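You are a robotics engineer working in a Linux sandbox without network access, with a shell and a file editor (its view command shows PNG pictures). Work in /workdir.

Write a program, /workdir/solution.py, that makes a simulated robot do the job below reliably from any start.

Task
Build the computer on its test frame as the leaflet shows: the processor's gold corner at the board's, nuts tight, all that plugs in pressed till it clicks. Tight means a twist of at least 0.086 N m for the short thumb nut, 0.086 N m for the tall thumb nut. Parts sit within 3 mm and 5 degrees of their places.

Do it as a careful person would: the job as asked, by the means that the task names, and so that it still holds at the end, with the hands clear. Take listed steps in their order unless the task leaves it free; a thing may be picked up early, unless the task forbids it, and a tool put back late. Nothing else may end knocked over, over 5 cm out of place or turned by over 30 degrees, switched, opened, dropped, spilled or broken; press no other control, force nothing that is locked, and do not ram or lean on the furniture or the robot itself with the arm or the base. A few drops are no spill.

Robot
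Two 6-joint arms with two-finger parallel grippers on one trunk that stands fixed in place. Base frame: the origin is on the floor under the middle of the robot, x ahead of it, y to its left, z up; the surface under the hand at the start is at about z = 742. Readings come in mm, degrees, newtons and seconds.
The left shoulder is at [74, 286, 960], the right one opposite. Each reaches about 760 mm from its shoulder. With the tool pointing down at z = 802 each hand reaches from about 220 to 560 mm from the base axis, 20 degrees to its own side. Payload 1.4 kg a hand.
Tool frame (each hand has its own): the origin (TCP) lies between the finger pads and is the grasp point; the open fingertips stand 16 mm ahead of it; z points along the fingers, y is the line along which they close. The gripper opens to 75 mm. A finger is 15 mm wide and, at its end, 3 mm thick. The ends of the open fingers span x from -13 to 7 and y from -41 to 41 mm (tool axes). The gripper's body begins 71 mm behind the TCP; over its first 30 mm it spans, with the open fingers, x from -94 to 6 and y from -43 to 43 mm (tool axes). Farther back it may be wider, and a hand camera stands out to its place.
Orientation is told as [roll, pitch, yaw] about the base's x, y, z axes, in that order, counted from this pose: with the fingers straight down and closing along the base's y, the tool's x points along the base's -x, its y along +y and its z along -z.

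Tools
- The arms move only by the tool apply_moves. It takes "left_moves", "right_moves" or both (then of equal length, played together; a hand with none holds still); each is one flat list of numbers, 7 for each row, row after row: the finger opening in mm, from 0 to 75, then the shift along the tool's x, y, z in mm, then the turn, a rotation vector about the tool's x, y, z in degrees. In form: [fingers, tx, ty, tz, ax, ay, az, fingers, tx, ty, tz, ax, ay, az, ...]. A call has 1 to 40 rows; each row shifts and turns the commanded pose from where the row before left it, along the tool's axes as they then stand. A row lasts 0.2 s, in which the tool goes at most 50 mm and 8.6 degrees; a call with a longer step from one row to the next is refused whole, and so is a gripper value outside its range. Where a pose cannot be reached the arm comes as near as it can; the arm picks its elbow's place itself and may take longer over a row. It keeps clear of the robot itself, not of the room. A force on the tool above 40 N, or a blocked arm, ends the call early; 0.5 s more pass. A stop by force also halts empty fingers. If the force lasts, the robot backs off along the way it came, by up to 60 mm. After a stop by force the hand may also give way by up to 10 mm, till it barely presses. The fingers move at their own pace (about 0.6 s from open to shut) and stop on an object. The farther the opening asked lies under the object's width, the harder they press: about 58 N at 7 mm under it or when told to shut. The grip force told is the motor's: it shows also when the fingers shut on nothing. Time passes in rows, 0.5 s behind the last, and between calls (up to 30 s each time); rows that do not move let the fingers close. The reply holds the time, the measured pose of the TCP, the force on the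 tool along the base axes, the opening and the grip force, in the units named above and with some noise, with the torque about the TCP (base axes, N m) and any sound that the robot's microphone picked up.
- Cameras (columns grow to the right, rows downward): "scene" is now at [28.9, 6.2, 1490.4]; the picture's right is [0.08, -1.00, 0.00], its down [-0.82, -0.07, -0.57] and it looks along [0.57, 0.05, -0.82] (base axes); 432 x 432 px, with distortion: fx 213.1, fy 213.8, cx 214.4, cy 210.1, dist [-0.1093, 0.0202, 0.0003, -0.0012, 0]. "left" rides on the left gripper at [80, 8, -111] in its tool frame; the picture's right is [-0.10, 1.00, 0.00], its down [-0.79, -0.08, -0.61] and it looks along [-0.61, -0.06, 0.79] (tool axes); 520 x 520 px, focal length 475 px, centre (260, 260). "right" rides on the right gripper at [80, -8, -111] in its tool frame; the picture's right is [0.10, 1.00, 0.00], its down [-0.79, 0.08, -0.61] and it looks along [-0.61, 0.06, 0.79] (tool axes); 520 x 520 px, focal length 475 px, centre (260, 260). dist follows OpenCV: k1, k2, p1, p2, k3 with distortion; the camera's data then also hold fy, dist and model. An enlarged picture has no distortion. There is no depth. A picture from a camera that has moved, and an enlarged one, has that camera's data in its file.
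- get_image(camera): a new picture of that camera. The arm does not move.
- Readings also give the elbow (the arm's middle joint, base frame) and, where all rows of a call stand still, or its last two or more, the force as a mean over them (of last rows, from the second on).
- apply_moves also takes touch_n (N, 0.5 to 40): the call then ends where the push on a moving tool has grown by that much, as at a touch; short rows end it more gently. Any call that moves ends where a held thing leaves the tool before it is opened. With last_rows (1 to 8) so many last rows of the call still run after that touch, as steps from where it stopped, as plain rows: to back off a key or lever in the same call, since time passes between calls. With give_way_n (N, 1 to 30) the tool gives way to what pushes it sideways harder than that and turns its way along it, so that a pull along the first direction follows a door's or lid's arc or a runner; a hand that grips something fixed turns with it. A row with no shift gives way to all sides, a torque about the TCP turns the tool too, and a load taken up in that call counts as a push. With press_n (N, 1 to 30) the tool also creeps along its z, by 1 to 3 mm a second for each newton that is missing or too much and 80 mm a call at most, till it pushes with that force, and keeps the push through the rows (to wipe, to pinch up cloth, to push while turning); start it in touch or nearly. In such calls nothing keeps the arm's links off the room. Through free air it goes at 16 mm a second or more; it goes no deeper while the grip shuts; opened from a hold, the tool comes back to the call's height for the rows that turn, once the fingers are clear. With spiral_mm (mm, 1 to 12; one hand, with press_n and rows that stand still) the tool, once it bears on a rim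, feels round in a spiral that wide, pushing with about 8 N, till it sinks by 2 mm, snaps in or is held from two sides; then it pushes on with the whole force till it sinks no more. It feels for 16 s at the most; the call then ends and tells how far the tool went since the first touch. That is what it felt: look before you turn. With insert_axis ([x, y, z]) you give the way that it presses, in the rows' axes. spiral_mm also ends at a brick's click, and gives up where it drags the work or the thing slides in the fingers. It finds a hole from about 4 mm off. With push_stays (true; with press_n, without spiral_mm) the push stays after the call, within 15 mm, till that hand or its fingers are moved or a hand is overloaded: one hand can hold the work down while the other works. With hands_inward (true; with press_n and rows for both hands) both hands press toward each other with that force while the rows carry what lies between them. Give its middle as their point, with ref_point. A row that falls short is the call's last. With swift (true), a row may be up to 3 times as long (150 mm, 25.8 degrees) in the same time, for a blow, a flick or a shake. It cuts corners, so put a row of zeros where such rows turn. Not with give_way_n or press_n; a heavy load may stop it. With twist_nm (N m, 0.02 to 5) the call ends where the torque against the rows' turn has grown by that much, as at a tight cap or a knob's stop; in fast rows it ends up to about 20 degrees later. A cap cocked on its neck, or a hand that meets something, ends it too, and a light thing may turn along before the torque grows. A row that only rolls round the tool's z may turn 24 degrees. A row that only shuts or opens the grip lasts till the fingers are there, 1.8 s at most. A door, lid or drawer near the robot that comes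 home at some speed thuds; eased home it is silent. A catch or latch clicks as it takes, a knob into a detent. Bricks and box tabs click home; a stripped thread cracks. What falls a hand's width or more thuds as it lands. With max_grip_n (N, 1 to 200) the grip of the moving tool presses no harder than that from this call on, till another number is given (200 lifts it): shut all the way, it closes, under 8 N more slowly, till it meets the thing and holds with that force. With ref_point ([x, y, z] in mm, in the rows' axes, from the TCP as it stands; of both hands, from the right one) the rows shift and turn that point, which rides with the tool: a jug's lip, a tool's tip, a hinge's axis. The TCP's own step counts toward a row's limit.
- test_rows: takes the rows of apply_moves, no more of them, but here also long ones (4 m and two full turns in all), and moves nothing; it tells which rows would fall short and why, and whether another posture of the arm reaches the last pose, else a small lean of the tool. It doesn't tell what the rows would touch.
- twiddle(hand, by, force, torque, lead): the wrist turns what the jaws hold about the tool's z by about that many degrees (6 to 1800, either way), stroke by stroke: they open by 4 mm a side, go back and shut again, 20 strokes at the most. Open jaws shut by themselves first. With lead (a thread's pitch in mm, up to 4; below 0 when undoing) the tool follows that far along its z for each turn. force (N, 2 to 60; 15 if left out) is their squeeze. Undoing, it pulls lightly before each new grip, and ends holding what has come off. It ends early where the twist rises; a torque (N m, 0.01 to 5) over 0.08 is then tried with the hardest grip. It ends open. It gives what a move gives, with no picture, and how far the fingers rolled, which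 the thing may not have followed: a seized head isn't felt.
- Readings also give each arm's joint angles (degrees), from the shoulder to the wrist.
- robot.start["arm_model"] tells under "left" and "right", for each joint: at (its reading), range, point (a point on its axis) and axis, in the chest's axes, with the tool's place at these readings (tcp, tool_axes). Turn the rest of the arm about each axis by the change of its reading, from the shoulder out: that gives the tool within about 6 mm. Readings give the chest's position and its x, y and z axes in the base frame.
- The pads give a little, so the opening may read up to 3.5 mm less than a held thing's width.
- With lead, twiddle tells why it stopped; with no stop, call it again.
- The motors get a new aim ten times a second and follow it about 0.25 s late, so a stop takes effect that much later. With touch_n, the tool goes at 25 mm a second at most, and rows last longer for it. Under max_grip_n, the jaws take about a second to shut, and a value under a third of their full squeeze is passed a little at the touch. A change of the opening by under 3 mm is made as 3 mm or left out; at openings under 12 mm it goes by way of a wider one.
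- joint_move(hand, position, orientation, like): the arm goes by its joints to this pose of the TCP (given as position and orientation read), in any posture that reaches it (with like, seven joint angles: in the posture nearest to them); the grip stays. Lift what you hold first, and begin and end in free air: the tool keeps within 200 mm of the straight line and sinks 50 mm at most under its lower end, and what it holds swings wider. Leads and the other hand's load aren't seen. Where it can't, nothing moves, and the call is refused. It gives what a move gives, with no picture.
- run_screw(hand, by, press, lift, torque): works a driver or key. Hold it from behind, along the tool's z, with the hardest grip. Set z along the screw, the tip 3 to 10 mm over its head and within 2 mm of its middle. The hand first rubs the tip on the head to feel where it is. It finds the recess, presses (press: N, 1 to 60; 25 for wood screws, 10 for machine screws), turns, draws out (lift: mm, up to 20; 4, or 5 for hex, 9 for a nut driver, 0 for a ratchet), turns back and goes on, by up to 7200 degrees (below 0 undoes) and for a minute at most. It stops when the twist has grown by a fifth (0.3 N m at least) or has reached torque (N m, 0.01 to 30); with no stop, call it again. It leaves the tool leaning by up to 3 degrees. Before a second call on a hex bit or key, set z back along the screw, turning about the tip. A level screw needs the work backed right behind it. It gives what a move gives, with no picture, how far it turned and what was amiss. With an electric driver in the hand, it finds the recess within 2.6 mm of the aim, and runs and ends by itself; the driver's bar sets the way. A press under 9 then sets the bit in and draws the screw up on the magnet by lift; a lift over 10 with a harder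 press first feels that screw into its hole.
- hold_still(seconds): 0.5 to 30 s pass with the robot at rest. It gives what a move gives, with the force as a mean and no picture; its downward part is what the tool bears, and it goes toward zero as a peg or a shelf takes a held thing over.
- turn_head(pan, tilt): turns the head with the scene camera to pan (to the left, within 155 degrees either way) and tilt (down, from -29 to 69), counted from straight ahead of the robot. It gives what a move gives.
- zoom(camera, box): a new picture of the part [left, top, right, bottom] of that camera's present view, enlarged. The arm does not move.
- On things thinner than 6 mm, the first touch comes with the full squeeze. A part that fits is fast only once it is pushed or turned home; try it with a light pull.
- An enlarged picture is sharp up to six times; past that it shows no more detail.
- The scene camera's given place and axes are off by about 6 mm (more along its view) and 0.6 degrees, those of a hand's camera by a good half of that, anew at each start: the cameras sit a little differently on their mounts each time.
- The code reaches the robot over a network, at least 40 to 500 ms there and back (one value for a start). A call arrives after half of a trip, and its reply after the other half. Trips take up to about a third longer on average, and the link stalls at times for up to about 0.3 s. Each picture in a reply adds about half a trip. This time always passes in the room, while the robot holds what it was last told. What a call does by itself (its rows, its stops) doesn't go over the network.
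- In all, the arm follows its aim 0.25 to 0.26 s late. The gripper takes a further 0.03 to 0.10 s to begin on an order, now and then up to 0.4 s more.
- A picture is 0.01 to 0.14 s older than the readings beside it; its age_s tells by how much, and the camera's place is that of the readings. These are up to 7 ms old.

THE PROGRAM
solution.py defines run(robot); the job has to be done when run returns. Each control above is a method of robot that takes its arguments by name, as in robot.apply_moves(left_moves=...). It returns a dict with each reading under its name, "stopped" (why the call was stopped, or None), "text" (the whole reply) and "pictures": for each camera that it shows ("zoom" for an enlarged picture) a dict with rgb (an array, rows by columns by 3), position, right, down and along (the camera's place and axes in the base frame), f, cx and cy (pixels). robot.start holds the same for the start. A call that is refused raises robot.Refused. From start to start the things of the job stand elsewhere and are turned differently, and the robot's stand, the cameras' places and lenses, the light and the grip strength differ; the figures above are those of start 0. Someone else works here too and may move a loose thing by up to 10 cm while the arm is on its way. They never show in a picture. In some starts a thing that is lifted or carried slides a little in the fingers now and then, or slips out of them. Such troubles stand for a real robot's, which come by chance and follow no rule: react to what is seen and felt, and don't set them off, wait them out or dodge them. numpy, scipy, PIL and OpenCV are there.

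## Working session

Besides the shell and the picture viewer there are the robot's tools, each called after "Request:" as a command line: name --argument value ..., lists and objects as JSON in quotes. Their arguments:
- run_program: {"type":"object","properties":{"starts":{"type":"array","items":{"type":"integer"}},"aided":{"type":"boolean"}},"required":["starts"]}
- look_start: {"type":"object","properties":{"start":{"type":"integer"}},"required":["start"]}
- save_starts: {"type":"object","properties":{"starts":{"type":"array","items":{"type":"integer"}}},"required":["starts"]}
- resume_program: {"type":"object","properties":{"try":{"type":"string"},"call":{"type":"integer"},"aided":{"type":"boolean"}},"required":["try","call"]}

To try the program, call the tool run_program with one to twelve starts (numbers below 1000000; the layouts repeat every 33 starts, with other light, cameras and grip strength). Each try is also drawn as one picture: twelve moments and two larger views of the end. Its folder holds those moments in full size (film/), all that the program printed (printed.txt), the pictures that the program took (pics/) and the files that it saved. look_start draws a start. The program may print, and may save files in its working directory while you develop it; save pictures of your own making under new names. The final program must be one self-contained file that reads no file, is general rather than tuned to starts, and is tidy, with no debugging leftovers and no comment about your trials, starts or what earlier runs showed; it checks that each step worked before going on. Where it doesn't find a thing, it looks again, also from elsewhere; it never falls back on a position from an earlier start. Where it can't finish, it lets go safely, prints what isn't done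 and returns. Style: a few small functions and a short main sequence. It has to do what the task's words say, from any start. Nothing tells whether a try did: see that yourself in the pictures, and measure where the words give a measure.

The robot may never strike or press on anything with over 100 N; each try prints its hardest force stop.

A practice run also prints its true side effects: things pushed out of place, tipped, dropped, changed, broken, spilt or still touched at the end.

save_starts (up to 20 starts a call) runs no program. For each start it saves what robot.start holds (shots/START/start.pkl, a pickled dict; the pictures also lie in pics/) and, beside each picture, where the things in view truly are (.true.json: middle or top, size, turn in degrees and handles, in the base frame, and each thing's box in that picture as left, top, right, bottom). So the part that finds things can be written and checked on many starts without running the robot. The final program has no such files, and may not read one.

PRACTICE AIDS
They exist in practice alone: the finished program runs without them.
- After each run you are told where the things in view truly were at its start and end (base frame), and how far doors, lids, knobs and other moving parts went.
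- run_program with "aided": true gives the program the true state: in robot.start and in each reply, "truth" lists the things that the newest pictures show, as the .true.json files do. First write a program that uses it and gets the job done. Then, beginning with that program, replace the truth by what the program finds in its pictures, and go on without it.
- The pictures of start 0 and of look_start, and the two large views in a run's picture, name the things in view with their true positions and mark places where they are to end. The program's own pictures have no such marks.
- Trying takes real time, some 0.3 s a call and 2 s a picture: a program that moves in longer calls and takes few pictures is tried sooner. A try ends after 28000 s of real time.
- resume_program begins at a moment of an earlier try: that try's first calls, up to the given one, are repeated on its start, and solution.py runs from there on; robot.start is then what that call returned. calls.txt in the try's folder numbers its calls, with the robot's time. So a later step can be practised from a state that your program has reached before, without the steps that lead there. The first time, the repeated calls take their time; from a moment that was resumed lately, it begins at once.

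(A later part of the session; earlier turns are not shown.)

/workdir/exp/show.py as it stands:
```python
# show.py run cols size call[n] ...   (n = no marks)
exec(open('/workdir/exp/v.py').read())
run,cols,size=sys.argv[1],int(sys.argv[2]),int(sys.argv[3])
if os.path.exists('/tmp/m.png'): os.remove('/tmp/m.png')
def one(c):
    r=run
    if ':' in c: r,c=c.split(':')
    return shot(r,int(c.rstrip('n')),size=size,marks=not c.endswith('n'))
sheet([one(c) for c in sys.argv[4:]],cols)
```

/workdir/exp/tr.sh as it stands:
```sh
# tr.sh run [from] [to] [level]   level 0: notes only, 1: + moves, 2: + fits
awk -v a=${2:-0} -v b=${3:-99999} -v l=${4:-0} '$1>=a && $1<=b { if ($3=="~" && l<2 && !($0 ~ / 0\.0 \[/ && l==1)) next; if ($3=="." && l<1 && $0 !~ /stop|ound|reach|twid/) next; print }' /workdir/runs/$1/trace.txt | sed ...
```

```bash
cd /workdir && ls runs/030_start8/pics | tail -50 | tr '\n' ' '; ls runs/030_start8/film; W=150 bash exp/tr.sh 030_start8 869 1083 1 | grep -v "off \[" | cut -c1-130 | head -150
```

```text
943_right.json 943_right.png 945_left.json 945_left.png 946_zoom.json 946_zoom.png 947_zoom.json 947_zoom.png 949_zoom.json 949_zoom.png 950_zoom.json 950_zoom.png 953_zoom.json 953_zoom.png 954_zoom.json 954_zoom.png 956_zoom.json 956_zoom.png 957_zoom.json 957_zoom.png 965_right.json 965_right.png 966_zoom.json 966_zoom.png 968_zoom.json 968_zoom.png 972_zoom.json 972_zoom.png 977_right.json 977_right.png 979_left.json 979_left.png 980_zoom.json 980_zoom.png 981_zoom.json 981_zoom.png 983_zoom.json 983_zoom.png 984_zoom.json 984_zoom.png 986_zoom.json 986_zoom.png 987_zoom.json 987_zoom.png 996_left.json 996_left.png 997_zoom.json 997_zoom.png 999_zoom.json 999_zoom.png 00_0s.png
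01_65s.png
02_140s.png
03_198s.png
04_327s.png
05_453s.png
06_704s.png
07_979s.png
08_1213s.png
09_1423s.png
10_1758s.png
11_2041s.png
869 t1680 seated [-0.1 -0.1 -0.1 0 0 0.1]
869 t1680 STEP 15 solid state drive
869 t1680 STATE 15
869 t1680 way [('right', (7), array([0 , -9.3, 99.4]), 35)] 2.07 [498.1 -26.5 749.5]
870 t1690  l n32 p[153.3 519.7 997.9] F[2.2 2.3 1.6] g75.0
871 t1695  r n18 p[626.4 -236.5 894.2] F[4.1 1.3 -1] g18.2
874 t1696  r n2 p[630.4 -235.5 869.5] F[0.1 -0.4 1.7] g18.2
876 t1697  r n1 p[627.9 -234.6 866.3] F[8.8 1 -0.6] g18.2
877 t1698  r n1 p[627.9 -235.4 865.8] F[-2.5 -0.4 -1] g18.2
878 t1699  r n1 p[629.1 -235.6 869.5] F[-2.7 -0.8 -3.8] g18.2
879 t1700  r n3 p[629.9 -234.1 848.1] F[1.6 0.1 3.6] g18.2
881 t1701  r n1 p[629.7 -235.5 848.9] F[0.2 -0.6 1.1] g18.2
882 t1702  r n1 p[628.6 -235.1 845.9] F[2 -0.4 0.3] g18.2
883 t1703  r n1 p[628.7 -235.1 846.1] F[6.3 1.4 1.9] g6.0
884 t1704  r n4 p[627.6 -235.7 886.7] F[4.1 -0.1 -0.9] g6.0
885 t1709  r n22 p[499.1 -35.6 894.4] F[5.2 0.5 0] g6.0
886 t1709 watcher 1.54 [-311.4 91.9 206.6]
887 t1716  l n26 p[310 13.3 952.8] F[0.5 -0.3 0.5] g75.0
891 t1719  r n2 p[498.6 -36.3 878.1] F[-10.7 -3.3 -2.2] g6.0
894 t1720  r n1 p[497.1 -35.2 872.3] F[-6.4 -2.5 -1.5] g6.0
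895 t1722  r n6 p[498.1 -33.2 869.7] F[-2.5 -0.9 2.8] g6.0
895 t1722 pecked [0.4 2.9 24.1 0.4 0 0.2] [0 0]
898 t1725  r n6 p[497.5 -36 862.1] F[10.4 3.9 0.6] g6.0
898 t1725 pecked [-0.1 -1.8 16.5 -0.6 0.1 0.3] [-0.1 -1.6]
901 t1727  r n4 p[497.6 -37.9 846.1] F[5 2.8 6.4] g6.0
901 t1727 pressed 6 [-0.3 -2 -14] [5 2.8 6.4]
902 t1728  r n4 p[497.5 -37.2 843.9] F[0.6 0.2 10.5] g6.0 heard: snap
902 t1728 pressed 11 [0.2 -1.4 -16.3] [0.6 0.2 10.5]
903 t1730  r n4 p[497.6 -35 846.6] F[9.5 3.5 0.2] g6.0
904 t1731  r n1 p[497.9 -35.6 846.4] F[0.3 -1.1 -0.7] g18.0
905 t1733  r n4 p[499.5 -34.2 898.7] F[-3.2 -0.8 -2.7] g18.0
905 t1733 STEP 16 solid state drive
905 t1733 STATE 16
905 t1733 way [('right', (7), array([0 , -8.7, 65]), 30)] 1.88 [493.7 -110.6 749.4]
906 t1739  l n26 p[152.1 519.3 1000.3] F[2.9 3.5 1.4] g75.0
907 t1745  r n25 p[625.1 -278.8 888.7] F[3.3 0.8 0.4] g18.0
910 t1746  r n2 p[628.2 -279.6 875.2] F[15.9 0.3 1.8] g18.0
912 t1748  r n1 p[627.8 -278.8 871.9] F[1.8 0.4 1.6] g18.0
913 t1748  r n1 p[628.2 -279.1 870.6] F[0.3 0.2 1.5] g18.0
914 t1750  r n5 p[626.7 -279.7 812.1] F[2.1 1.2 1.7] g18.0
916 t1751  r n1 p[626.9 -280.4 811.8] F[-3.9 0.1 2.8] g6.2
917 t1752  r n4 p[626.9 -279.9 852.8] F[-3.3 -0.1 -2.7] g6.2
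918 t1758  r n22 p[495.7 -117.4 861.5] F[3.4 -0.5 0.3] g6.2
919 t1758 watcher 1.62 [-277 169.4 206.6]
920 t1765  l n29 p[326.6 -24.6 953] F[-1 2.3 -0.7] g75.0
924 t1768  r n1 p[492.9 -120.9 862.9] F[5.3 0.3 -1.1] g6.2
927 t1772  r n6 p[493.5 -122.9 851.5] F[9.6 3.1 0.5] g6.2
927 t1772 pecked [-0.2 -2.3 16.9 0.1 0.2 0.1] [0 0]
930 t1775  r n4 p[493.5 -123 835.3] F[6 2.1 7.6] g6.2
930 t1775 pressed 6 [0.3 -1.6 -15.7] [6 2.1 7.6]
931 t1776  r n4 p[493 -122.4 834] F[1.3 0.6 10.9] g6.2
931 t1776 pressed 11 [-0.1 -1.4 -17.1] [1.3 0.6 10.9]
932 t1778  r n4 p[492.8 -123.4 832.1] F[-4.3 -0.5 15.1] g6.2 heard: snap
932 t1778 pressed 16 [-0.6 -2.6 -19] [-4.3 -0.5 15.1]
933 t1779  r n4 p[494 -122.4 834.8] F[-2.5 0.9 4] g6.2
934 t1780  r n1 p[491.9 -122 835.1] F[0.8 0.3 0.8] g18.2
935 t1782  r n4 p[492.9 -123.7 886.6] F[-0.5 1.1 -2.5] g18.2
935 t1782 STEP 17 boot stick
935 t1782 STATE 17
935 t1782 way [('left', (17.3), array([-15 , 0 , 49.7]), 60)] 12.03 [260 135 746]
936 t1798  r n33 p[147.1 -517.9 1002.1] F[0.9 -0.7 0.4] g18.2
937 t1803  l n20 p[440.9 204.7 843] F[0.1 -1.3 -1] g28.2
940 t1804  l n3 p[434.4 204.4 811.9] F[2.5 0.8 1.7] g28.2
942 t1805  l n1 p[433.7 203.6 815.2] F[1.2 0.5 -1.4] g28.2
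943 t1807  l n3 p[431.4 203.2 794.6] F[0.7 0 5.6] g28.2
945 t1808  l n1 p[432.5 203.7 795.5] F[-0.6 1.5 5] g28.2
946 t1809  l n1 p[432.6 205.8 796] F[-0.3 -0.7 2.1] g17.0
947 t1810  l n4 p[431.3 207.2 841.3] F[0.6 -1 -1.2] g17.0
948 t1816  l n26 p[309.1 134.9 792.2] F[0.3 0.8 0.6] g17.0
951 t1817  l n2 p[310.2 133.6 762.5] F[-4.1 0.9 1.1] g17.0
952 t1819  l n4 p[310.3 133.5 763] F[-5.5 -0.4 6.1] g17.0
953 t1820  l n4 p[310.1 133.5 763.5] F[-3.8 0.9 1.1] g17.0
954 t1821  l n1 p[310.4 133 763.6] F[-2 1.5 1.3] g29.0
955 t1823  l n4 p[310 131.5 815.3] F[7.8 -1.9 -4.8] g29.0
956 t1827  l n14 p[278.5 140.2 811.6] F[1.4 -0.3 0.2] g74.8
959 t1832  l n23 p[313.7 127.1 806.1] F[-1.6 0.5 0.4] g74.8
961 t1832 way [('left', (17.3), array([-15.2, 0 , 20.7]), 4), ('right', (17.3), array([3., -0., 58]), 101)] 5.31 [514.6 -172.1 749
962 t1840  l n19 p[277.2 133.8 795.7] F[1.6 0 -1.1] g28.0
965 t1842  l n2 p[276.7 133.9 769.4] F[-2.9 4 3.5] g28.0
967 t1843  l n1 p[277.5 132.9 769.2] F[-3.5 2.8 0.7] g28.0
968 t1844  l n2 p[276.7 132.1 760.7] F[-3 1.2 1.4] g28.0
970 t1845  l n1 p[278.5 132.6 760.2] F[-0.3 1.1 -0.6] g28.0
971 t1846  l n1 p[279.3 132.9 760.5] F[-1.9 1.4 1] g16.8
972 t1847  l n4 p[280.1 133 806.1] F[0.8 -0.5 -1.7] g16.8
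973 t1854  l n28 p[353.5 -18.5 951.8] F[2.3 -0.1 -0.4] g16.8
975 t1859  r n22 p[362.4 -122.8 1038.5] F[-1.3 -0.9 -1.3] g28.2
976 t1860  r n4 p[361 -86.3 1000.1] F[3.9 -1.2 1.4] g28.2
979 t1862  r n2 p[359.8 -68.1 987.9] F[1.3 -0.2 2.1] g28.2
982 t1864  r n2 p[358.9 -51.6 972.6] F[-1.7 -1.1 1.4] g28.2
985 t1865  r n1 p[360 -53.6 971.8] F[2.9 0.8 0.3] g28.2
986 t1866  r n1 p[356.6 -51.7 973] F[-0.4 -0.3 0.3] g28.2
987 t1867  r n1 p[357.1 -51.3 971.1] F[-6.8 -0.5 -1.2] g28.2
988 t1868  r n1 p[357.7 -52.1 970.6] F[-2 -0.7 -0.3] g17.0
989 t1868  l n1 p[353.4 -19.7 952.7] F[0.8 -0.5 0.9] g28.8
990 t1870  l n7 p[313.5 55.9 1003.4] F[1 -2.6 0.5] g28.8
991 t1876  l n24 p[148.5 516.2 997.2] F[-0.2 -1.6 -1.5] g28.8
992 t1880  r n14 p[512.9 -178.2 837.8] F[-1.9 0.1 -0.1] g17.0
993 t1880 watcher 2.36 [-342.1 22.6 174.8]
994 t1889  l n39 p[306.9 -155.4 908.7] F[0.4 0 0.9] g74.8
998 t1892  r n1 p[514.6 -172.9 822.1] F[0.6 -0.3 2.7] g17.0
1001 t1894  r n1 p[515.7 -171.6 821] F[4.1 -0.3 -0.6] g17.0
1002 t1896  r n6 p[514.3 -173.2 815.6] F[-3.7 -1.4 5] g17.0
1002 t1896 pecked [-0.2 -0.1 11 0.2 0.2 0.2] [0 0]
1005 t1899  r n6 p[513.8 -174 815.3] F[-1.6 1 4.2] g17.0
1005 t1899 pecked [-0.6 -1 10.6 0.2 0.1 0.2] [-0.2 -1.3]
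1008 t1902  r n6 p[513.6 -172.3 812.8] F[-7.3 -1.3 3] g17.0
1008 t1902 pecked [-1.2 0.6 8.3 0.1 0.3 0.2] [0.2 -1]
1011 t1905  r n4 p[514.4 -174.1 809.8] F[2.8 0.3 8.1] g17.0
1011 t1905 pressed 6 [-0.2 -1.3 -3.5] [2.8 0.3 8.1]
1012 t1906  r n4 p[513.9 -173.9 807.5] F[3 0.4 12] g17.0
1012 t1906 pressed 11 [-0.7 -1.2 -5.9] [3 0.4 12]
1013 t1908  r n4 p[512.3 -173.3 802.5] F[-6.1 -0.9 14.4] g17.0 heard: snap
1013 t1908 pressed 16 [-2.8 -0.8 -10.9] [-6.1 -0.9 14.4]
1014 t1909  r n4 p[514.2 -172 806.3] F[9.8 -1 1.1] g17.0
1015 t1910  r n1 p[514.5 -172.5 806] F[0.4 0.3 0] g29.0
1016 t1912  r n4 p[514.4 -172.3 854.5] F[-6.4 -1 -1.6] g29.0
1016 t1912 STEP 18 aerial
1016 t1912 STATE 18
1016 t1912 way [('right', (9.75), array([0 , -7.1, 75.1]), 35)] 2.24 [278.9 38.2 761.6]
1017 t1926  l n40 p[149.5 516.3 999.4] F[1 0.4 0.5] g74.8
1018 t1932  r n23 p[640.6 -338.3 902.6] F[-4.7 0.5 -0.3] g21.0
1021 t1933  r n2 p[643.9 -340.8 878.4] F[11.8 -0.6 1.9] g21.0
1023 t1935  r n5 p[643 -340.5 820.4] F[-1.7 0.9 1.5] g21.0
1025 t1936  r n1 p[642.6 -339.7 820.3] F[4.6 -0.4 -1.4] g21.0
1026 t1936  r n1 p[641.5 -341.6 822.5] F[5.5 -1 -0.5] g21.0
1027 t1937  r n1 p[640.8 -340.8 821.7] F[-2.3 -0.8 0.2] g21.0
1028 t1938  r n1 p[641.3 -340.8 822.4] F[-4.4 0.3 0.6] g8.5
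1029 t1940  r n4 p[640.9 -340.6 868.3] F[-5.8 -0.7 -2.5] g8.5
1030 t1947  r n34 p[288.9 37.4 865] F[-1 -0.9 0.5] g8.5
1031 t1947 watcher 1.97 [91.9 311.4 206.6]
1032 t1955  l n32 p[329.8 226.1 942.5] F[-0.4 0.2 -0.2] g74.8
1036 t1957  r n2 p[283.9 32.2 846.3] F[2.3 1.2 0.3] g8.5
1039 t1960  r n6 p[282.9 33.6 841.5] F[-3.4 -3 3.3] g8.5
1039 t1960 pecked [-0.9 0.7 7.1 0 -0.1 0.2] [0 0]
1042 t1963  r n6 p[284.2 31.9 841.7] F[1.1 1.5 4.7] g8.5
1042 t1963 pecked [0.2 -1.1 7.5 -0.2 0.3 0] [0.8 -0.6]
1045 t1966  r n6 p[284.3 31.8 836.6] F[4.5 2.6 1.7] g8.5
1045 t1966 pecked [0.2 -1 2.2 -0.1 0.1 0.2] [1.1 -0.5]
1048 t1968  r n4 p[283.7 32.2 835.4] F[1.8 2 6.1] g8.5
1048 t1968 pressed 6 [-0.5 -0.1 -0.6] [1.8 2 6.1]
1049 t1969  r n4 p[284.8 31.2 834.7] F[1.3 2.6 12.5] g8.5
1049 t1969 pressed 11 [0.6 -1.4 -1.3] [1.3 2.6 12.5]
1050 t1970  r n4 p[284.7 30.5 832.9] F[0.2 -0.8 14.9] g8.5 heard: snap
1050 t1970 pressed 16 [0.7 -2.2 -3.1] [0.2 -0.8 14.9]
1051 t1972  r n4 p[284.7 31.6 835.3] F[-1.8 -2.3 -0.6] g8.5
1052 t1973  r n1 p[284.4 31.7 835] F[-0.3 -1.7 0.9] g20.5
1053 t1974  r n4 p[286 31.1 885.5] F[-1.5 -0.3 -2.3] g20.5
1053 t1974 STEP 19 aerial
1053 t1974 STATE 19
1053 t1974 way [('right', (9.75), array([0 , -7.9, 74.4]), 40)] 4.36 [566.8 23 761.6]
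```

```bash
cd /workdir && W=150 bash exp/tr.sh 030_start8 1053 1083 1 | cut -c1-130; python exp/show.py 030_start8 4 320 869 890 925 1000 1035 1056 1070 1079
```

```text
1053 t1974  r n4 p[286 31.1 885.5] F[-1.5 -0.3 -2.3] g20.5
1053 t1974 STEP 19 aerial
1053 t1974 STATE 19
1053 t1974 way [('right', (9.75), array([0 , -7.9, 74.4]), 40)] 4.36 [566.8 23 761.6]
1054 t1982  l n32 p[149.2 516.5 997.5] F[0 -0.6 0.4] g74.8
1055 t1990  r n34 p[635.3 -393.7 899.7] F[-3.7 0.5 -0.2] g20.5
1058 t1991  r n2 p[640 -394.8 875.3] F[2.2 0.2 1.5] g20.5
1060 t1993  r n5 p[639.8 -395.4 823.9] F[1.1 0.4 0.9] g20.5
1061 t1993 grasp off [0 0.6 0.6 0.3 0.3 0.1]
1062 t1994  r n1 p[639.6 -395.6 823.2] F[0.2 0 1] g8.5
1063 t1996  r n4 p[639.5 -395.1 867.3] F[-0.1 0 -2.2] g9.0
1064 t2001  r n24 p[562.6 22.9 865.5] F[11.9 9.8 -0.3] g8.5
1065 t2001 watcher 1.76 [38.3 290.9 82.8]
1066 t2009  l n34 p[574.8 173.5 852.6] F[-8.9 -1.4 -0.5] g74.8
1069 t2009 off [3.7 -2.4 27.9 -1.2 0.3 -0.3]
1070 t2012  r n2 p[557.3 23.6 845] F[12.2 10 -1.2] g8.8
1072 t2012 off [-1 0.2 7.9 -0.2 0.4 0.1]
1073 t2016  r n6 p[558.1 21.8 835.9] F[-11.6 -8.3 1.6] g8.8
1073 t2016 pecked [-0.7 -2.2 0 -0.4 0.2 0.1] [0 0]
1075 t2016 off [-0.7 0 1.4 -0.4 0.1 -0.4]
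1076 t2018  r n4 p[556.8 23.9 835.9] F[-4.6 -3.5 5.7] g8.5
1076 t2018 pressed 6 [-1.3 0 -1.3] [-4.6 -3.5 5.7]
1077 t2020  r n4 p[555.9 23.7 834.4] F[0.2 0.7 11.3] g8.5
1077 t2020 pressed 11 [-2.4 -0.1 -2.8] [0.2 0.7 11.3]
1078 t2021  r n4 p[554.5 24.1 832.1] F[2.6 2 16.1] g8.5 heard: snap
1078 t2021 pressed 16 [-4.4 0.3 -5.1] [2.6 2 16.1]
1078 t2021 off [-5.1 0.1 -3.8 -0.3 0.8 0.1]
1079 t2022  r n4 p[558.2 22.4 837.2] F[7.6 5.9 0.9] g8.5
1080 t2024  r n1 p[557.5 22.3 835.7] F[0.9 0.2 -0.8] g20.5
1081 t2025  r n4 p[557.8 23.6 885.1] F[-1.1 -1.2 -1.8] g20.5
1082 t2033  l n34 p[147.3 517.5 996.6] F[0.9 1.6 0.4] g74.8
1083 t2041  r n38 p[147.6 -514.5 997] F[1.2 -2.1 1.2] g20.5
1083 t2041 STEP 20 end
```

View /tmp/m.png

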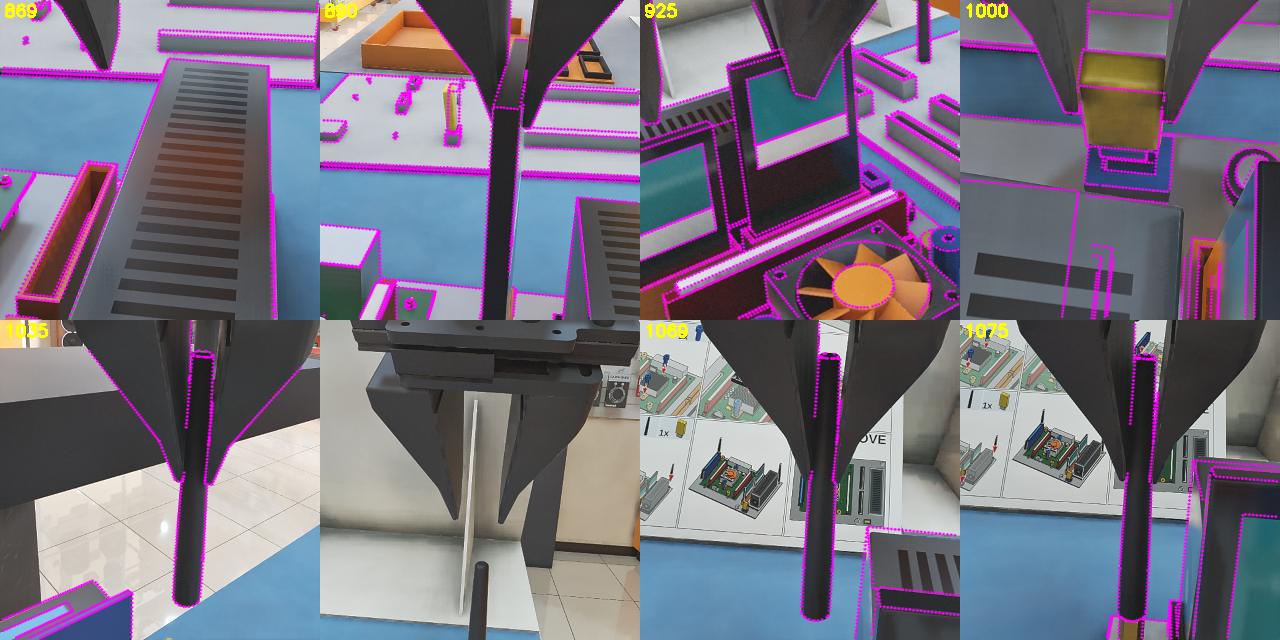

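```bash
cd /workdir && ls runs/030_start8/pics | grep png | sort -n | awk -F_ '$1>905' | tr '\n' ' '; cat exp/show.py; grep -n "" runs/030_start8/calls.txt | sed -n '985,1004p' | cut -c1-150
```

```text
907_right.png 910_left.png 911_zoom.png 912_zoom.png 914_zoom.png 915_zoom.png 917_zoom.png 918_zoom.png 920_zoom.png 921_zoom.png 925_zoom.png 926_zoom.png 929_right.png 930_zoom.png 932_zoom.png 937_zoom.png 943_right.png 945_left.png 946_zoom.png 947_zoom.png 949_zoom.png 950_zoom.png 953_zoom.png 954_zoom.png 956_zoom.png 957_zoom.png 965_right.png 966_zoom.png 968_zoom.png 972_zoom.png 977_right.png 979_left.png 980_zoom.png 981_zoom.png 983_zoom.png 984_zoom.png 986_zoom.png 987_zoom.png 996_left.png 997_zoom.png 999_zoom.png 1002_zoom.png 1007_left.png 1008_zoom.png 1015_left.png 1016_zoom.png 1018_left.png 1019_zoom.png 1021_left.png 1022_zoom.png 1024_zoom.png 1027_zoom.png 1033_zoom.png 1036_zoom.png 1037_zoom.png 1039_zoom.png 1040_zoom.png 1042_zoom.png 1043_zoom.png 1052_right.png 1054_left.png 1055_zoom.png 1056_zoom.png 1058_zoom.png 1059_zoom.png 1062_zoom.png 1063_zoom.png 1065_zoom.png 1066_zoom.png 1068_zoom.png 1069_zoom.png 1078_right.png 1079_zoom.png 1081_zoom.png 1083_zoom.png 1090_right.png 1093_left.png 1094_zoom.png 1095_zoom.png 1097_zoom.png 1098_zoom.png 1100_zoom.png 1101_zoom.png 1103_zoom.png 1104_zoom.png 1106_zoom.png 1107_zoom.png 1116_right.png 1117_zoom.png 1119_zoom.png 1121_zoom.png 1125_right.png 1127_left.png 1128_zoom.png 1129_zoom.png 1131_zoom.png 1132_zoom.png 1134_zoom.png 1135_zoom.png # show.py run cols size call[n] ...   (n = no marks)
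exec(open('/workdir/exp/v.py').read())
run,cols,size=sys.argv[1],int(sys.argv[2]),int(sys.argv[3])
if os.path.exists('/tmp/m.png'): os.remove('/tmp/m.png')
def one(c):
    r=run
    if ':' in c: r,c=c.split(':')
    return shot(r,int(c.rstrip('n')),size=size,marks=not c.endswith('n'))
sheet([one(c) for c in sys.argv[4:]],cols)
985:985 1865.0 s apply_moves
986:986 1865.8 s apply_moves
987:987 1866.6 s apply_moves
988:988 1867.6 s apply_moves
989:989 1868.4 s apply_moves
990:990 1870.4 s apply_moves
991:991 1875.9 s apply_moves
992:992 1879.5 s apply_moves
993:993 1879.5 s get_image
994:994 1889.2 s apply_moves
995:995 1889.3 s get_image
996:996 1890.4 s zoom
997:997 1890.5 s zoom
998:998 1892.2 s apply_moves
999:999 1892.3 s zoom
1000:1000 1892.4 s zoom
1001:1001 1894.0 s apply_moves
1002:1002 1895.8 s apply_moves
1003:1003 1895.8 s zoom
1004:1004 1896.0 s zoom
```

```bash
cd /workdir && python exp/show.py 030_start8 3 420 921 929 974 993 995 1004 1033 1067 1075
```

```text
(no output)
```

View /tmp/m.png

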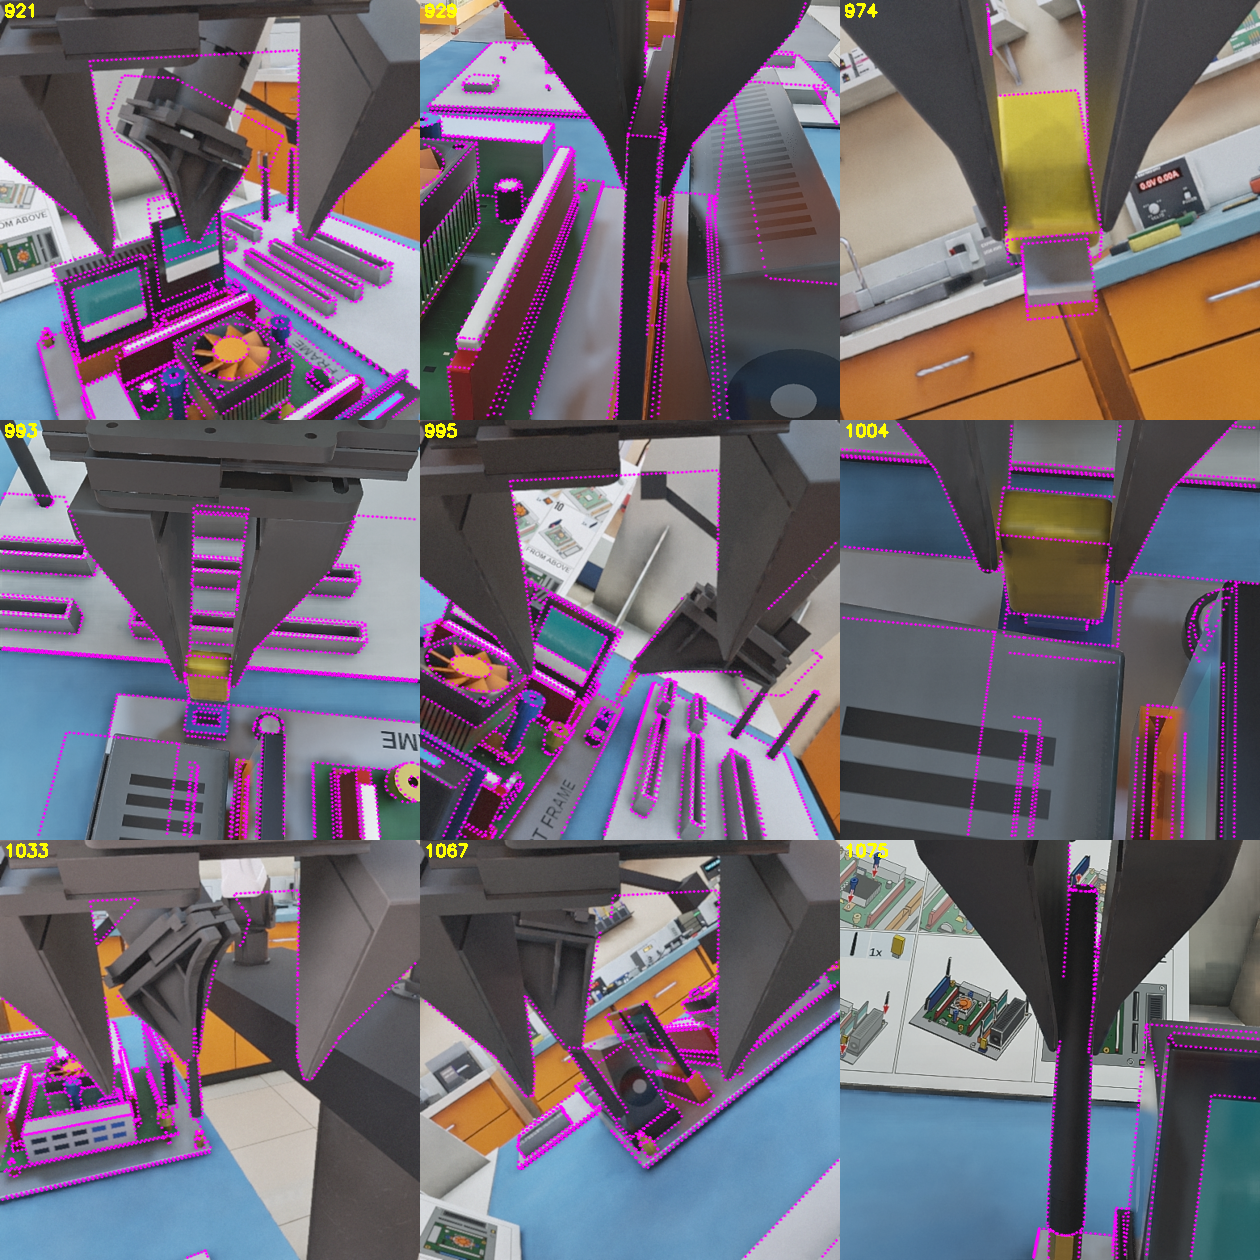

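```bash
cd /workdir && python exp/show.py 030_start8 3 420 886 897 900 919 922 923 925 926 928; W=150 bash exp/tr.sh 030_start8 917 930 2 | cut -c1-150; cat src/60_arm.py src/57_room.py
```

```text
917 t1752  r n4 p[626.9 -279.9 852.8] F[-3.3 -0.1 -2.7] g6.2
918 t1758  r n22 p[495.7 -117.4 861.5] F[3.4 -0.5 0.3] g6.2
919 t1758 ~ 919 frame 0.39 [-0.3 0.7 0.7 0 0 0.1] 0.6s
919 t1758 ~ 919 main board 0.49 [0 0.1 0 0 0 0] 0.1s
919 t1758 ~ 919 left tray 0.48 [-0.1 0 0 0 0 0] 0.0s
919 t1758 watcher 1.62 [-277 169.4 206.6]
920 t1765  l n29 p[326.6 -24.6 953] F[-1 2.3 -0.7] g75.0
921 t1765 ~ 921 frame 0.42 [0.3 -0.5 -0.2 0 -0.1 -0.1] 0.3s
921 t1765 ~ 921 main board 0.46 [0.1 0 -0.2 0 0 0] 0.1s
921 t1765 ~ 921 right tray 0.46 [0.3 0.1 -0.1 0 0 0.1] 0.1s
923 t1765 ~ 922 frame 0.39 [0 0 0 0 0 0] 0.5s
923 t1765 ~ 923 frame 0.38 [0 0 0 0 0 0] 0.5s
923 t1765 ~ 922 solid state drive 0.58 0.50 [-0.2 -0.5 -21 -0.6 0 0.5] 0.3s
923 t1765 off [2.7 1.8 25.9 -0.3 -0.4 0.4]
924 t1768  r n1 p[492.9 -120.9 862.9] F[5.3 0.3 -1.1] g6.2
926 t1768 ~ 925 frame 0.42 [0 -0.1 0 0 0 0] 0.5s
926 t1768 ~ 926 frame 0.35 [0.5 -0.1 -0.1 0 0 -0] 0.6s
926 t1768 ~ 925 solid state drive 0.55 0.53 [-0.2 1 -0.5 0 0.1 0.1] 0.3s
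926 t1768 off [-1.8 0.3 27.7 -0.3 0.2 0.1]
927 t1772  r n6 p[493.5 -122.9 851.5] F[9.6 3.1 0.5] g6.2
927 t1772 pecked [-0.2 -2.3 16.9 0.1 0.2 0.1] [0 0]
929 t1772 ~ 928 frame 0.42 [0.1 -0.1 0.1 0 0 0] 0.5s
929 t1772 ~ 929 frame 0.34 [0.1 -0.2 -0.2 0 0 -0] 0.5s
929 t1772 ~ 928 solid state drive 0.64 0.53 [0.1 0.8 0.1 0.1 0 0.1] 0.3s
929 t1772 off [-0.7 -0.4 16.3 0.2 0.3 0.3]
930 t1775  r n4 p[493.5 -123 835.3] F[6 2.1 7.6] g6.2
930 t1775 pressed 6 [0.3 -1.6 -15.7] [6 2.1 7.6]


# ---------------------------------------------------------------- moving the arms

class Trouble(Exception):
    """A step did not go as planned."""


class Arm(Hand):
    """A hand that can be moved. Its aim, the commanded joints, has to lead the joints by a bias, by their drag and for its load."""

    def __init__(self, bench, side):
        super().__init__(bench.world, side)
        self.bench, self.load, self.opening, self.checks, self.misses, self.adrift = bench, None, 75., 0, 0, False
        self.read(bench.robot.start)
        self.aim, self.bias, self.drag, self.vague = self.joints, np.zeros(6), np.zeros(6), 9.

    def read(self, reply):
        reading = shift(*reply[self.side + '_position'])
        reading[:3, :3] = Rotation.from_euler('xyz', reply[self.side + '_orientation'], degrees=True).as_matrix() * [-1, 1, -1]
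        self.take(reading)
        self.gap, self.force = reply[self.side + '_finger_gap'], np.array(reply[self.side + '_contact_force'])

    def other(self):
        return next(arm for arm in self.bench.arms if arm is not self)

    def tip(self):
        return apply(self.pose(), TIP * Z)

    def dots(self):
        """Points on the gripper and on its load."""
        if not self.load:
            return np.concatenate(hand_dots(self.opening))
        return np.concatenate([*hand_dots(self.gap), apply(self.load.local, self.load.kind.dots)])

    def steps(self, aims, pace=1.):
        """The aims with enough between them that each is one row from the one before."""
        found, last = [], self.aim
        for aim in np.clip(aims, RANGES[:, 0] + 1, RANGES[:, 1] - 1):
            step = jacobian(self.side, last) @ (aim - last) / pace
            count = int(max(norm(step[:3]) / 40, norm(step[3:]) / 8.1, abs(aim - last).max() / 12 / pace)) + 1
            found += list(np.linspace(last, aim, count + 1)[1:])
            last = aim
        return found

    def rows(self, aims):
        poses = chain(self.side, np.array([self.aim, *aims]))[0]
        return [round(float(v), 4) for step in inv(poses[:-1]) @ poses[1:] for v in (self.opening, *step[:3, 3], *turn_of(step))]

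    def follow(self, aims, expected=None, **options):
        return self.bench.play({self: self.steps(aims, 2.5 if options.get('swift') else 1)}, expected, **options)

    def grip(self, opening, force=200):
        self.opening = opening
        self.follow([self.aim], max_grip_n=force)

    def release(self):
        self.load = None
        self.grip(self.opening or opening_for(self.gap + 1))

    def line(self, *poses):
        """The joints along the straight ways from pose to pose."""
        found = [self.pose()]
        for pose in poses:
            start, step = found[-1], step_to(found[-1], pose)
            count = int(max(norm(step[:3]) / 15, norm(step[3:]) / 5)) + 1
            found += [about(start[:3, 3], step * (k + 1) / count) @ start for k in range(count)]
        return self.joints_at(np.array(found[1:]))

    def holding(self, joints):
        """The aim that holds the arm, with its load, at these joints."""
        if not self.load:
            return joints + self.bias
        middle = apply(chain(self.side, joints)[0] @ self.load.local, self.load.kind.middle)
        return joints + self.bias + lead(self.side, joints, self.load.kind.weight * Z, middle)

    def led(self, way):
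        """The aims that bring the joints along a way."""
        aims = []
        for last, joints in zip([self.joints, *way], way):
            self.drag = np.where(abs(joints - last) > .03, DRAG * np.sign(joints - last), self.drag)
            aims.append(self.holding(joints) + self.drag)
        return aims

    def move(self, way, first=(), **options):
        """Leads the joints along a way, after some first aims, and learns the bias from where they stop."""
        start = self.place()
        self.follow([*first, *self.led(way)], **options)
        self.vague += .25 + (norm(self.place() - start) / 70) ** 2
        self.vague /= self.vague + 1
        self.bias = (self.bias + self.vague * (self.aim - self.drag - self.holding(self.joints))).clip(-9, 9)

    def glide(self, *poses):
        self.move(self.line(*poses))

    def reach(self, pose, within, times=3):
        """Glides to a pose, again if the fingertips are not within so many mm of their place."""
        for _ in range(times):
            if norm(apply(pose, TIP * Z) - self.tip()) > within:
                self.glide(pose)

    def land(self, poses, force, point):
        """Glides through the poses and at the last presses straight down with a force, at a point."""
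        aims = self.led(self.line(*poses))
        self.follow(aims + [aims[-1] + lead(self.side, self.joints, -share * force * Z, point) for share in (0, .5, 1)])

    def push(self, pose, force, point):
        """Pushes with a force at a point, as if the hand were to stay in this pose. Tells whether the arm could."""
        aim = self.holding(self.joints_at(pose)) + lead(self.side, self.joints, force, point)
        reply = self.follow(np.linspace(self.aim, aim, 5)[1:], 'out of reach|stopped')
        return not reply['stopped'] and 'out of reach' not in reply['text']

    def lift(self, height):
        """Goes straight up, also with a new load, and there sets the robot's commanded pose anew if it may be off."""
        out = way_out(apply(self.pose(), self.dots()))
        if out[0, 3] > 2:
            self.move(self.line(shift(z=10) @ self.pose(), shift(z=10) @ out @ self.pose()), expected='out of reach')
        goal = shift(z=height) @ self.pose()
        for _ in range(4):
            self.vague += 9
            self.move(self.line(goal), expected='out of reach')
            if self.place()[2] > goal[2, 3] - max(8, height / 4):
                break
        else:
            raise Trouble(f'the {self.side} hand is caught')
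        if self.adrift:
            aim, pose, self.adrift = self.joints, chain(self.side, self.joints)[0], False
            angles = Rotation.from_matrix(pose[:3, :3] * [-1, 1, -1]).as_euler('xyz', degrees=True)
            self.bench.call('joint_move', hand=self.side, position=pose[:3, 3].tolist(), orientation=angles.tolist(),
                            like=np.insert(aim, 2, 0).tolist())
            self.aim, self.bias = aim, self.bias + aim - self.holding(self.joints)

    def route(self, pose):
        """The joints on a way up, over everything and down to a pose."""
        goal, heights = self.joints_at(pose), self.bench.heights(self.load, *self.bench.arms)
        poses = np.array([self.pose_at(q) for q in np.linspace(self.joints, goal, int(abs(goal - self.joints).max() / 3) + 3)])
        height = poses[:, 2, 3] + np.maximum(20 - heights.headroom(poses, self.dots(), 18), 10 - heights.wrist_room(self, poses)).clip(0)
        poses[:, 2, 3] = np.minimum(np.maximum.accumulate(height), np.maximum.accumulate(height[::-1])[::-1])
        over = self.joints_at(poses)
        over = np.r_[over[:1], over[:-1:2], over[-1:], over[-1:]]
        down = [shift(z=z) @ pose for z in np.arange(0, max(poses[-1, 2, 3] - pose[2, 3], 1), 25)[::-1]]
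        return np.clip(np.r_[self.line(poses[0]), over, self.joints_at(np.array(down))], RANGES[:, 0] + 3, RANGES[:, 1] - 3)

    def travel(self, pose):
        self.vague += 2
        self.move(self.route(pose))
        if self.load:
            self.load.loosen((.5, .1, .5, .3, 1, .3), self.pose(), self.place())

    def park(self):
        pose = shift(150, 520 * SIDE[self.side], 1000) @ turn(z=40 * SIDE[self.side]) @ OVER
        if norm(pose[:3, 3] - self.place()) > 40:
            self.travel(pose)


# ---------------------------------------------------------------- room to move

FINGER_DOTS = [dots(FINGER_BULK[:2], 4), dots(FINGER_BULK[2:4], 10), dots(FINGER_BULK[4:], 20)]
PALM_DOTS, BODY_DOTS, WRIST_MIDDLE = dots(PALM, 12), dots(PALM + WRIST, 22), np.array([-44, 0, -100])


def opening_for(width):
    return float(np.clip(width + 11, 15, 75))


def hand_dots(gap):
    """Points on the gripper in three groups, from the fingertips back."""
    tips, middle, roots = (np.r_[p + gap / 2 * Y, p * [1, -1, 1] - gap / 2 * Y] for p in FINGER_DOTS)
    return tips, middle, np.r_[roots, BODY_DOTS]


def way_out(points):
    """The shift that brings all of these points out from under the chest."""
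    return shift(x=np.max(CHEST_FRONT + 6 - points[points[:, 2] < 795, 0], initial=0))


def body_at(poses):
    """Points on the gripper's body for each of many tool poses."""
    return BODY_DOTS[::3] @ poses[:, :3, :3].transpose(0, 2, 1) + poses[:, None, :3, 3]


def apart(first, second):
    """For pairs of tool poses, each given with its arm's shoulder, about how near the middles of the two arms come."""
    spines = []
    for shoulder, poses in (first, second):
        points = [poses[..., :3, :] @ (*WRIST_MIDDLE - back * Z, 1) for back in (0, 35, 70, 140)]
        elbow = .6 * shoulder + .4 * points[2] + 190 * Z
        spines.append(np.stack(points + [points[3] + part * (elbow - points[3]) for part in (.25, .5, .75, 1)], -2))
    return norm(spines[0][..., None, :] - spines[1][..., None, :, :], axis=-1).min((-1, -2))


class Heights:
    """The height of everything on the table, as a map; whatever clears it can also be lifted straight up."""

    CORNER, CELL, SHAPE = np.array([0, -800]), 1.25, (680, 1280)

    def __init__(self, bodies):
        self.maps = {0: np.full(self.SHAPE, TABLE_TOP - 30, np.float32)}
        self.chest = np.float32(CHEST_TOP * any(solids is CHEST for solids, _ in bodies))
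        for points in sorted((apply(pose, s.points) for solids, pose in bodies for s in solids if s is not CHEST[0]), key=lambda p: p[:, 2].max()):
            corners = cv2.convexHull(np.int32((points[:, :2] - self.CORNER)[:, ::-1] / self.CELL * 16))
            cv2.fillConvexPoly(self.maps[0], corners, float(points[:, 2].max()), shift=4)

    def at(self, points, margin=0):
        """The greatest height within the margin of each point; with a margin below 0, the least."""
        if margin not in self.maps:
            disc = cv2.getStructuringElement(cv2.MORPH_ELLIPSE, (2 * round(abs(margin) / self.CELL) + 1,) * 2)
            self.maps[margin] = (cv2.dilate if margin > 0 else cv2.erode)(self.maps[0], disc)
        cells = np.clip((points[..., :2] - self.CORNER) / self.CELL + .5, 0, np.array(self.SHAPE) - 1).astype(int)
        chest = (points[..., 0] < CHEST_FRONT + margin) & (points[..., 2] > UNDER_CHEST) & (abs(points[..., 1]) < 425)
        return np.maximum(self.maps[margin][cells[..., 0], cells[..., 1]], chest * self.chest)

    def headroom(self, poses, points, margin):
        """For each pose, how far the points, taken that much wider, are above everything."""
        moved = np.float32(points) @ np.float32(poses[:, :3, :3]).transpose(0, 2, 1) + np.float32(poses[:, None, :3, 3])
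        return (moved[..., 2] - self.at(moved, margin)).min(1)

    def wrist_room(self, arm, poses):
        """For each pose of an arm's tool, how far the motor that stands out from its wrist is above everything."""
        _, places, axes = chain(arm.side, arm.joints_at(poses))
        motors = places[:, 4] + 75 * SIDE[arm.side] * axes[:, 4]
        return motors[:, 2] - 40 - self.at(motors, 40)

    def sight(self, points, eyes):
        """Points on the lines of sight from some points to each of many eyes, and the share of the lines that is blocked."""
        lines = points[:, None] + unit(eyes - points.mean(0))[:, None, None] * np.arange(12, 200, 4)[:, None]
        return lines, (self.at(lines, 2) > lines[..., 2]).any(2).mean(1)

    def squeeze(self, poses, gap):
        """For each pose, a cost for how little room the gripper has there; infinite where it would touch."""
        cost = np.zeros(len(poses))
        for points, least, margins, prices in zip(hand_dots(gap), (-.8, 2, 4), ((1.3, 4), (2.5, 5, 9), (4, 9, 18)), ((1.2,), (1.5, .7), (1.5, .7))):
            free = np.flatnonzero(np.isfinite(cost))
            room = self.headroom(poses[free], points, margins[0])
            cost[free] += np.where(room < least, np.inf, max(least, .4) / room.clip(.4) + (.4 - room).clip(0))
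            free = free[room >= least]
            cost[free] += sum(price * (self.headroom(poses[free], points, margin) < min(least, 0)) for margin, price in zip(margins[1:], prices))
        return cost
```

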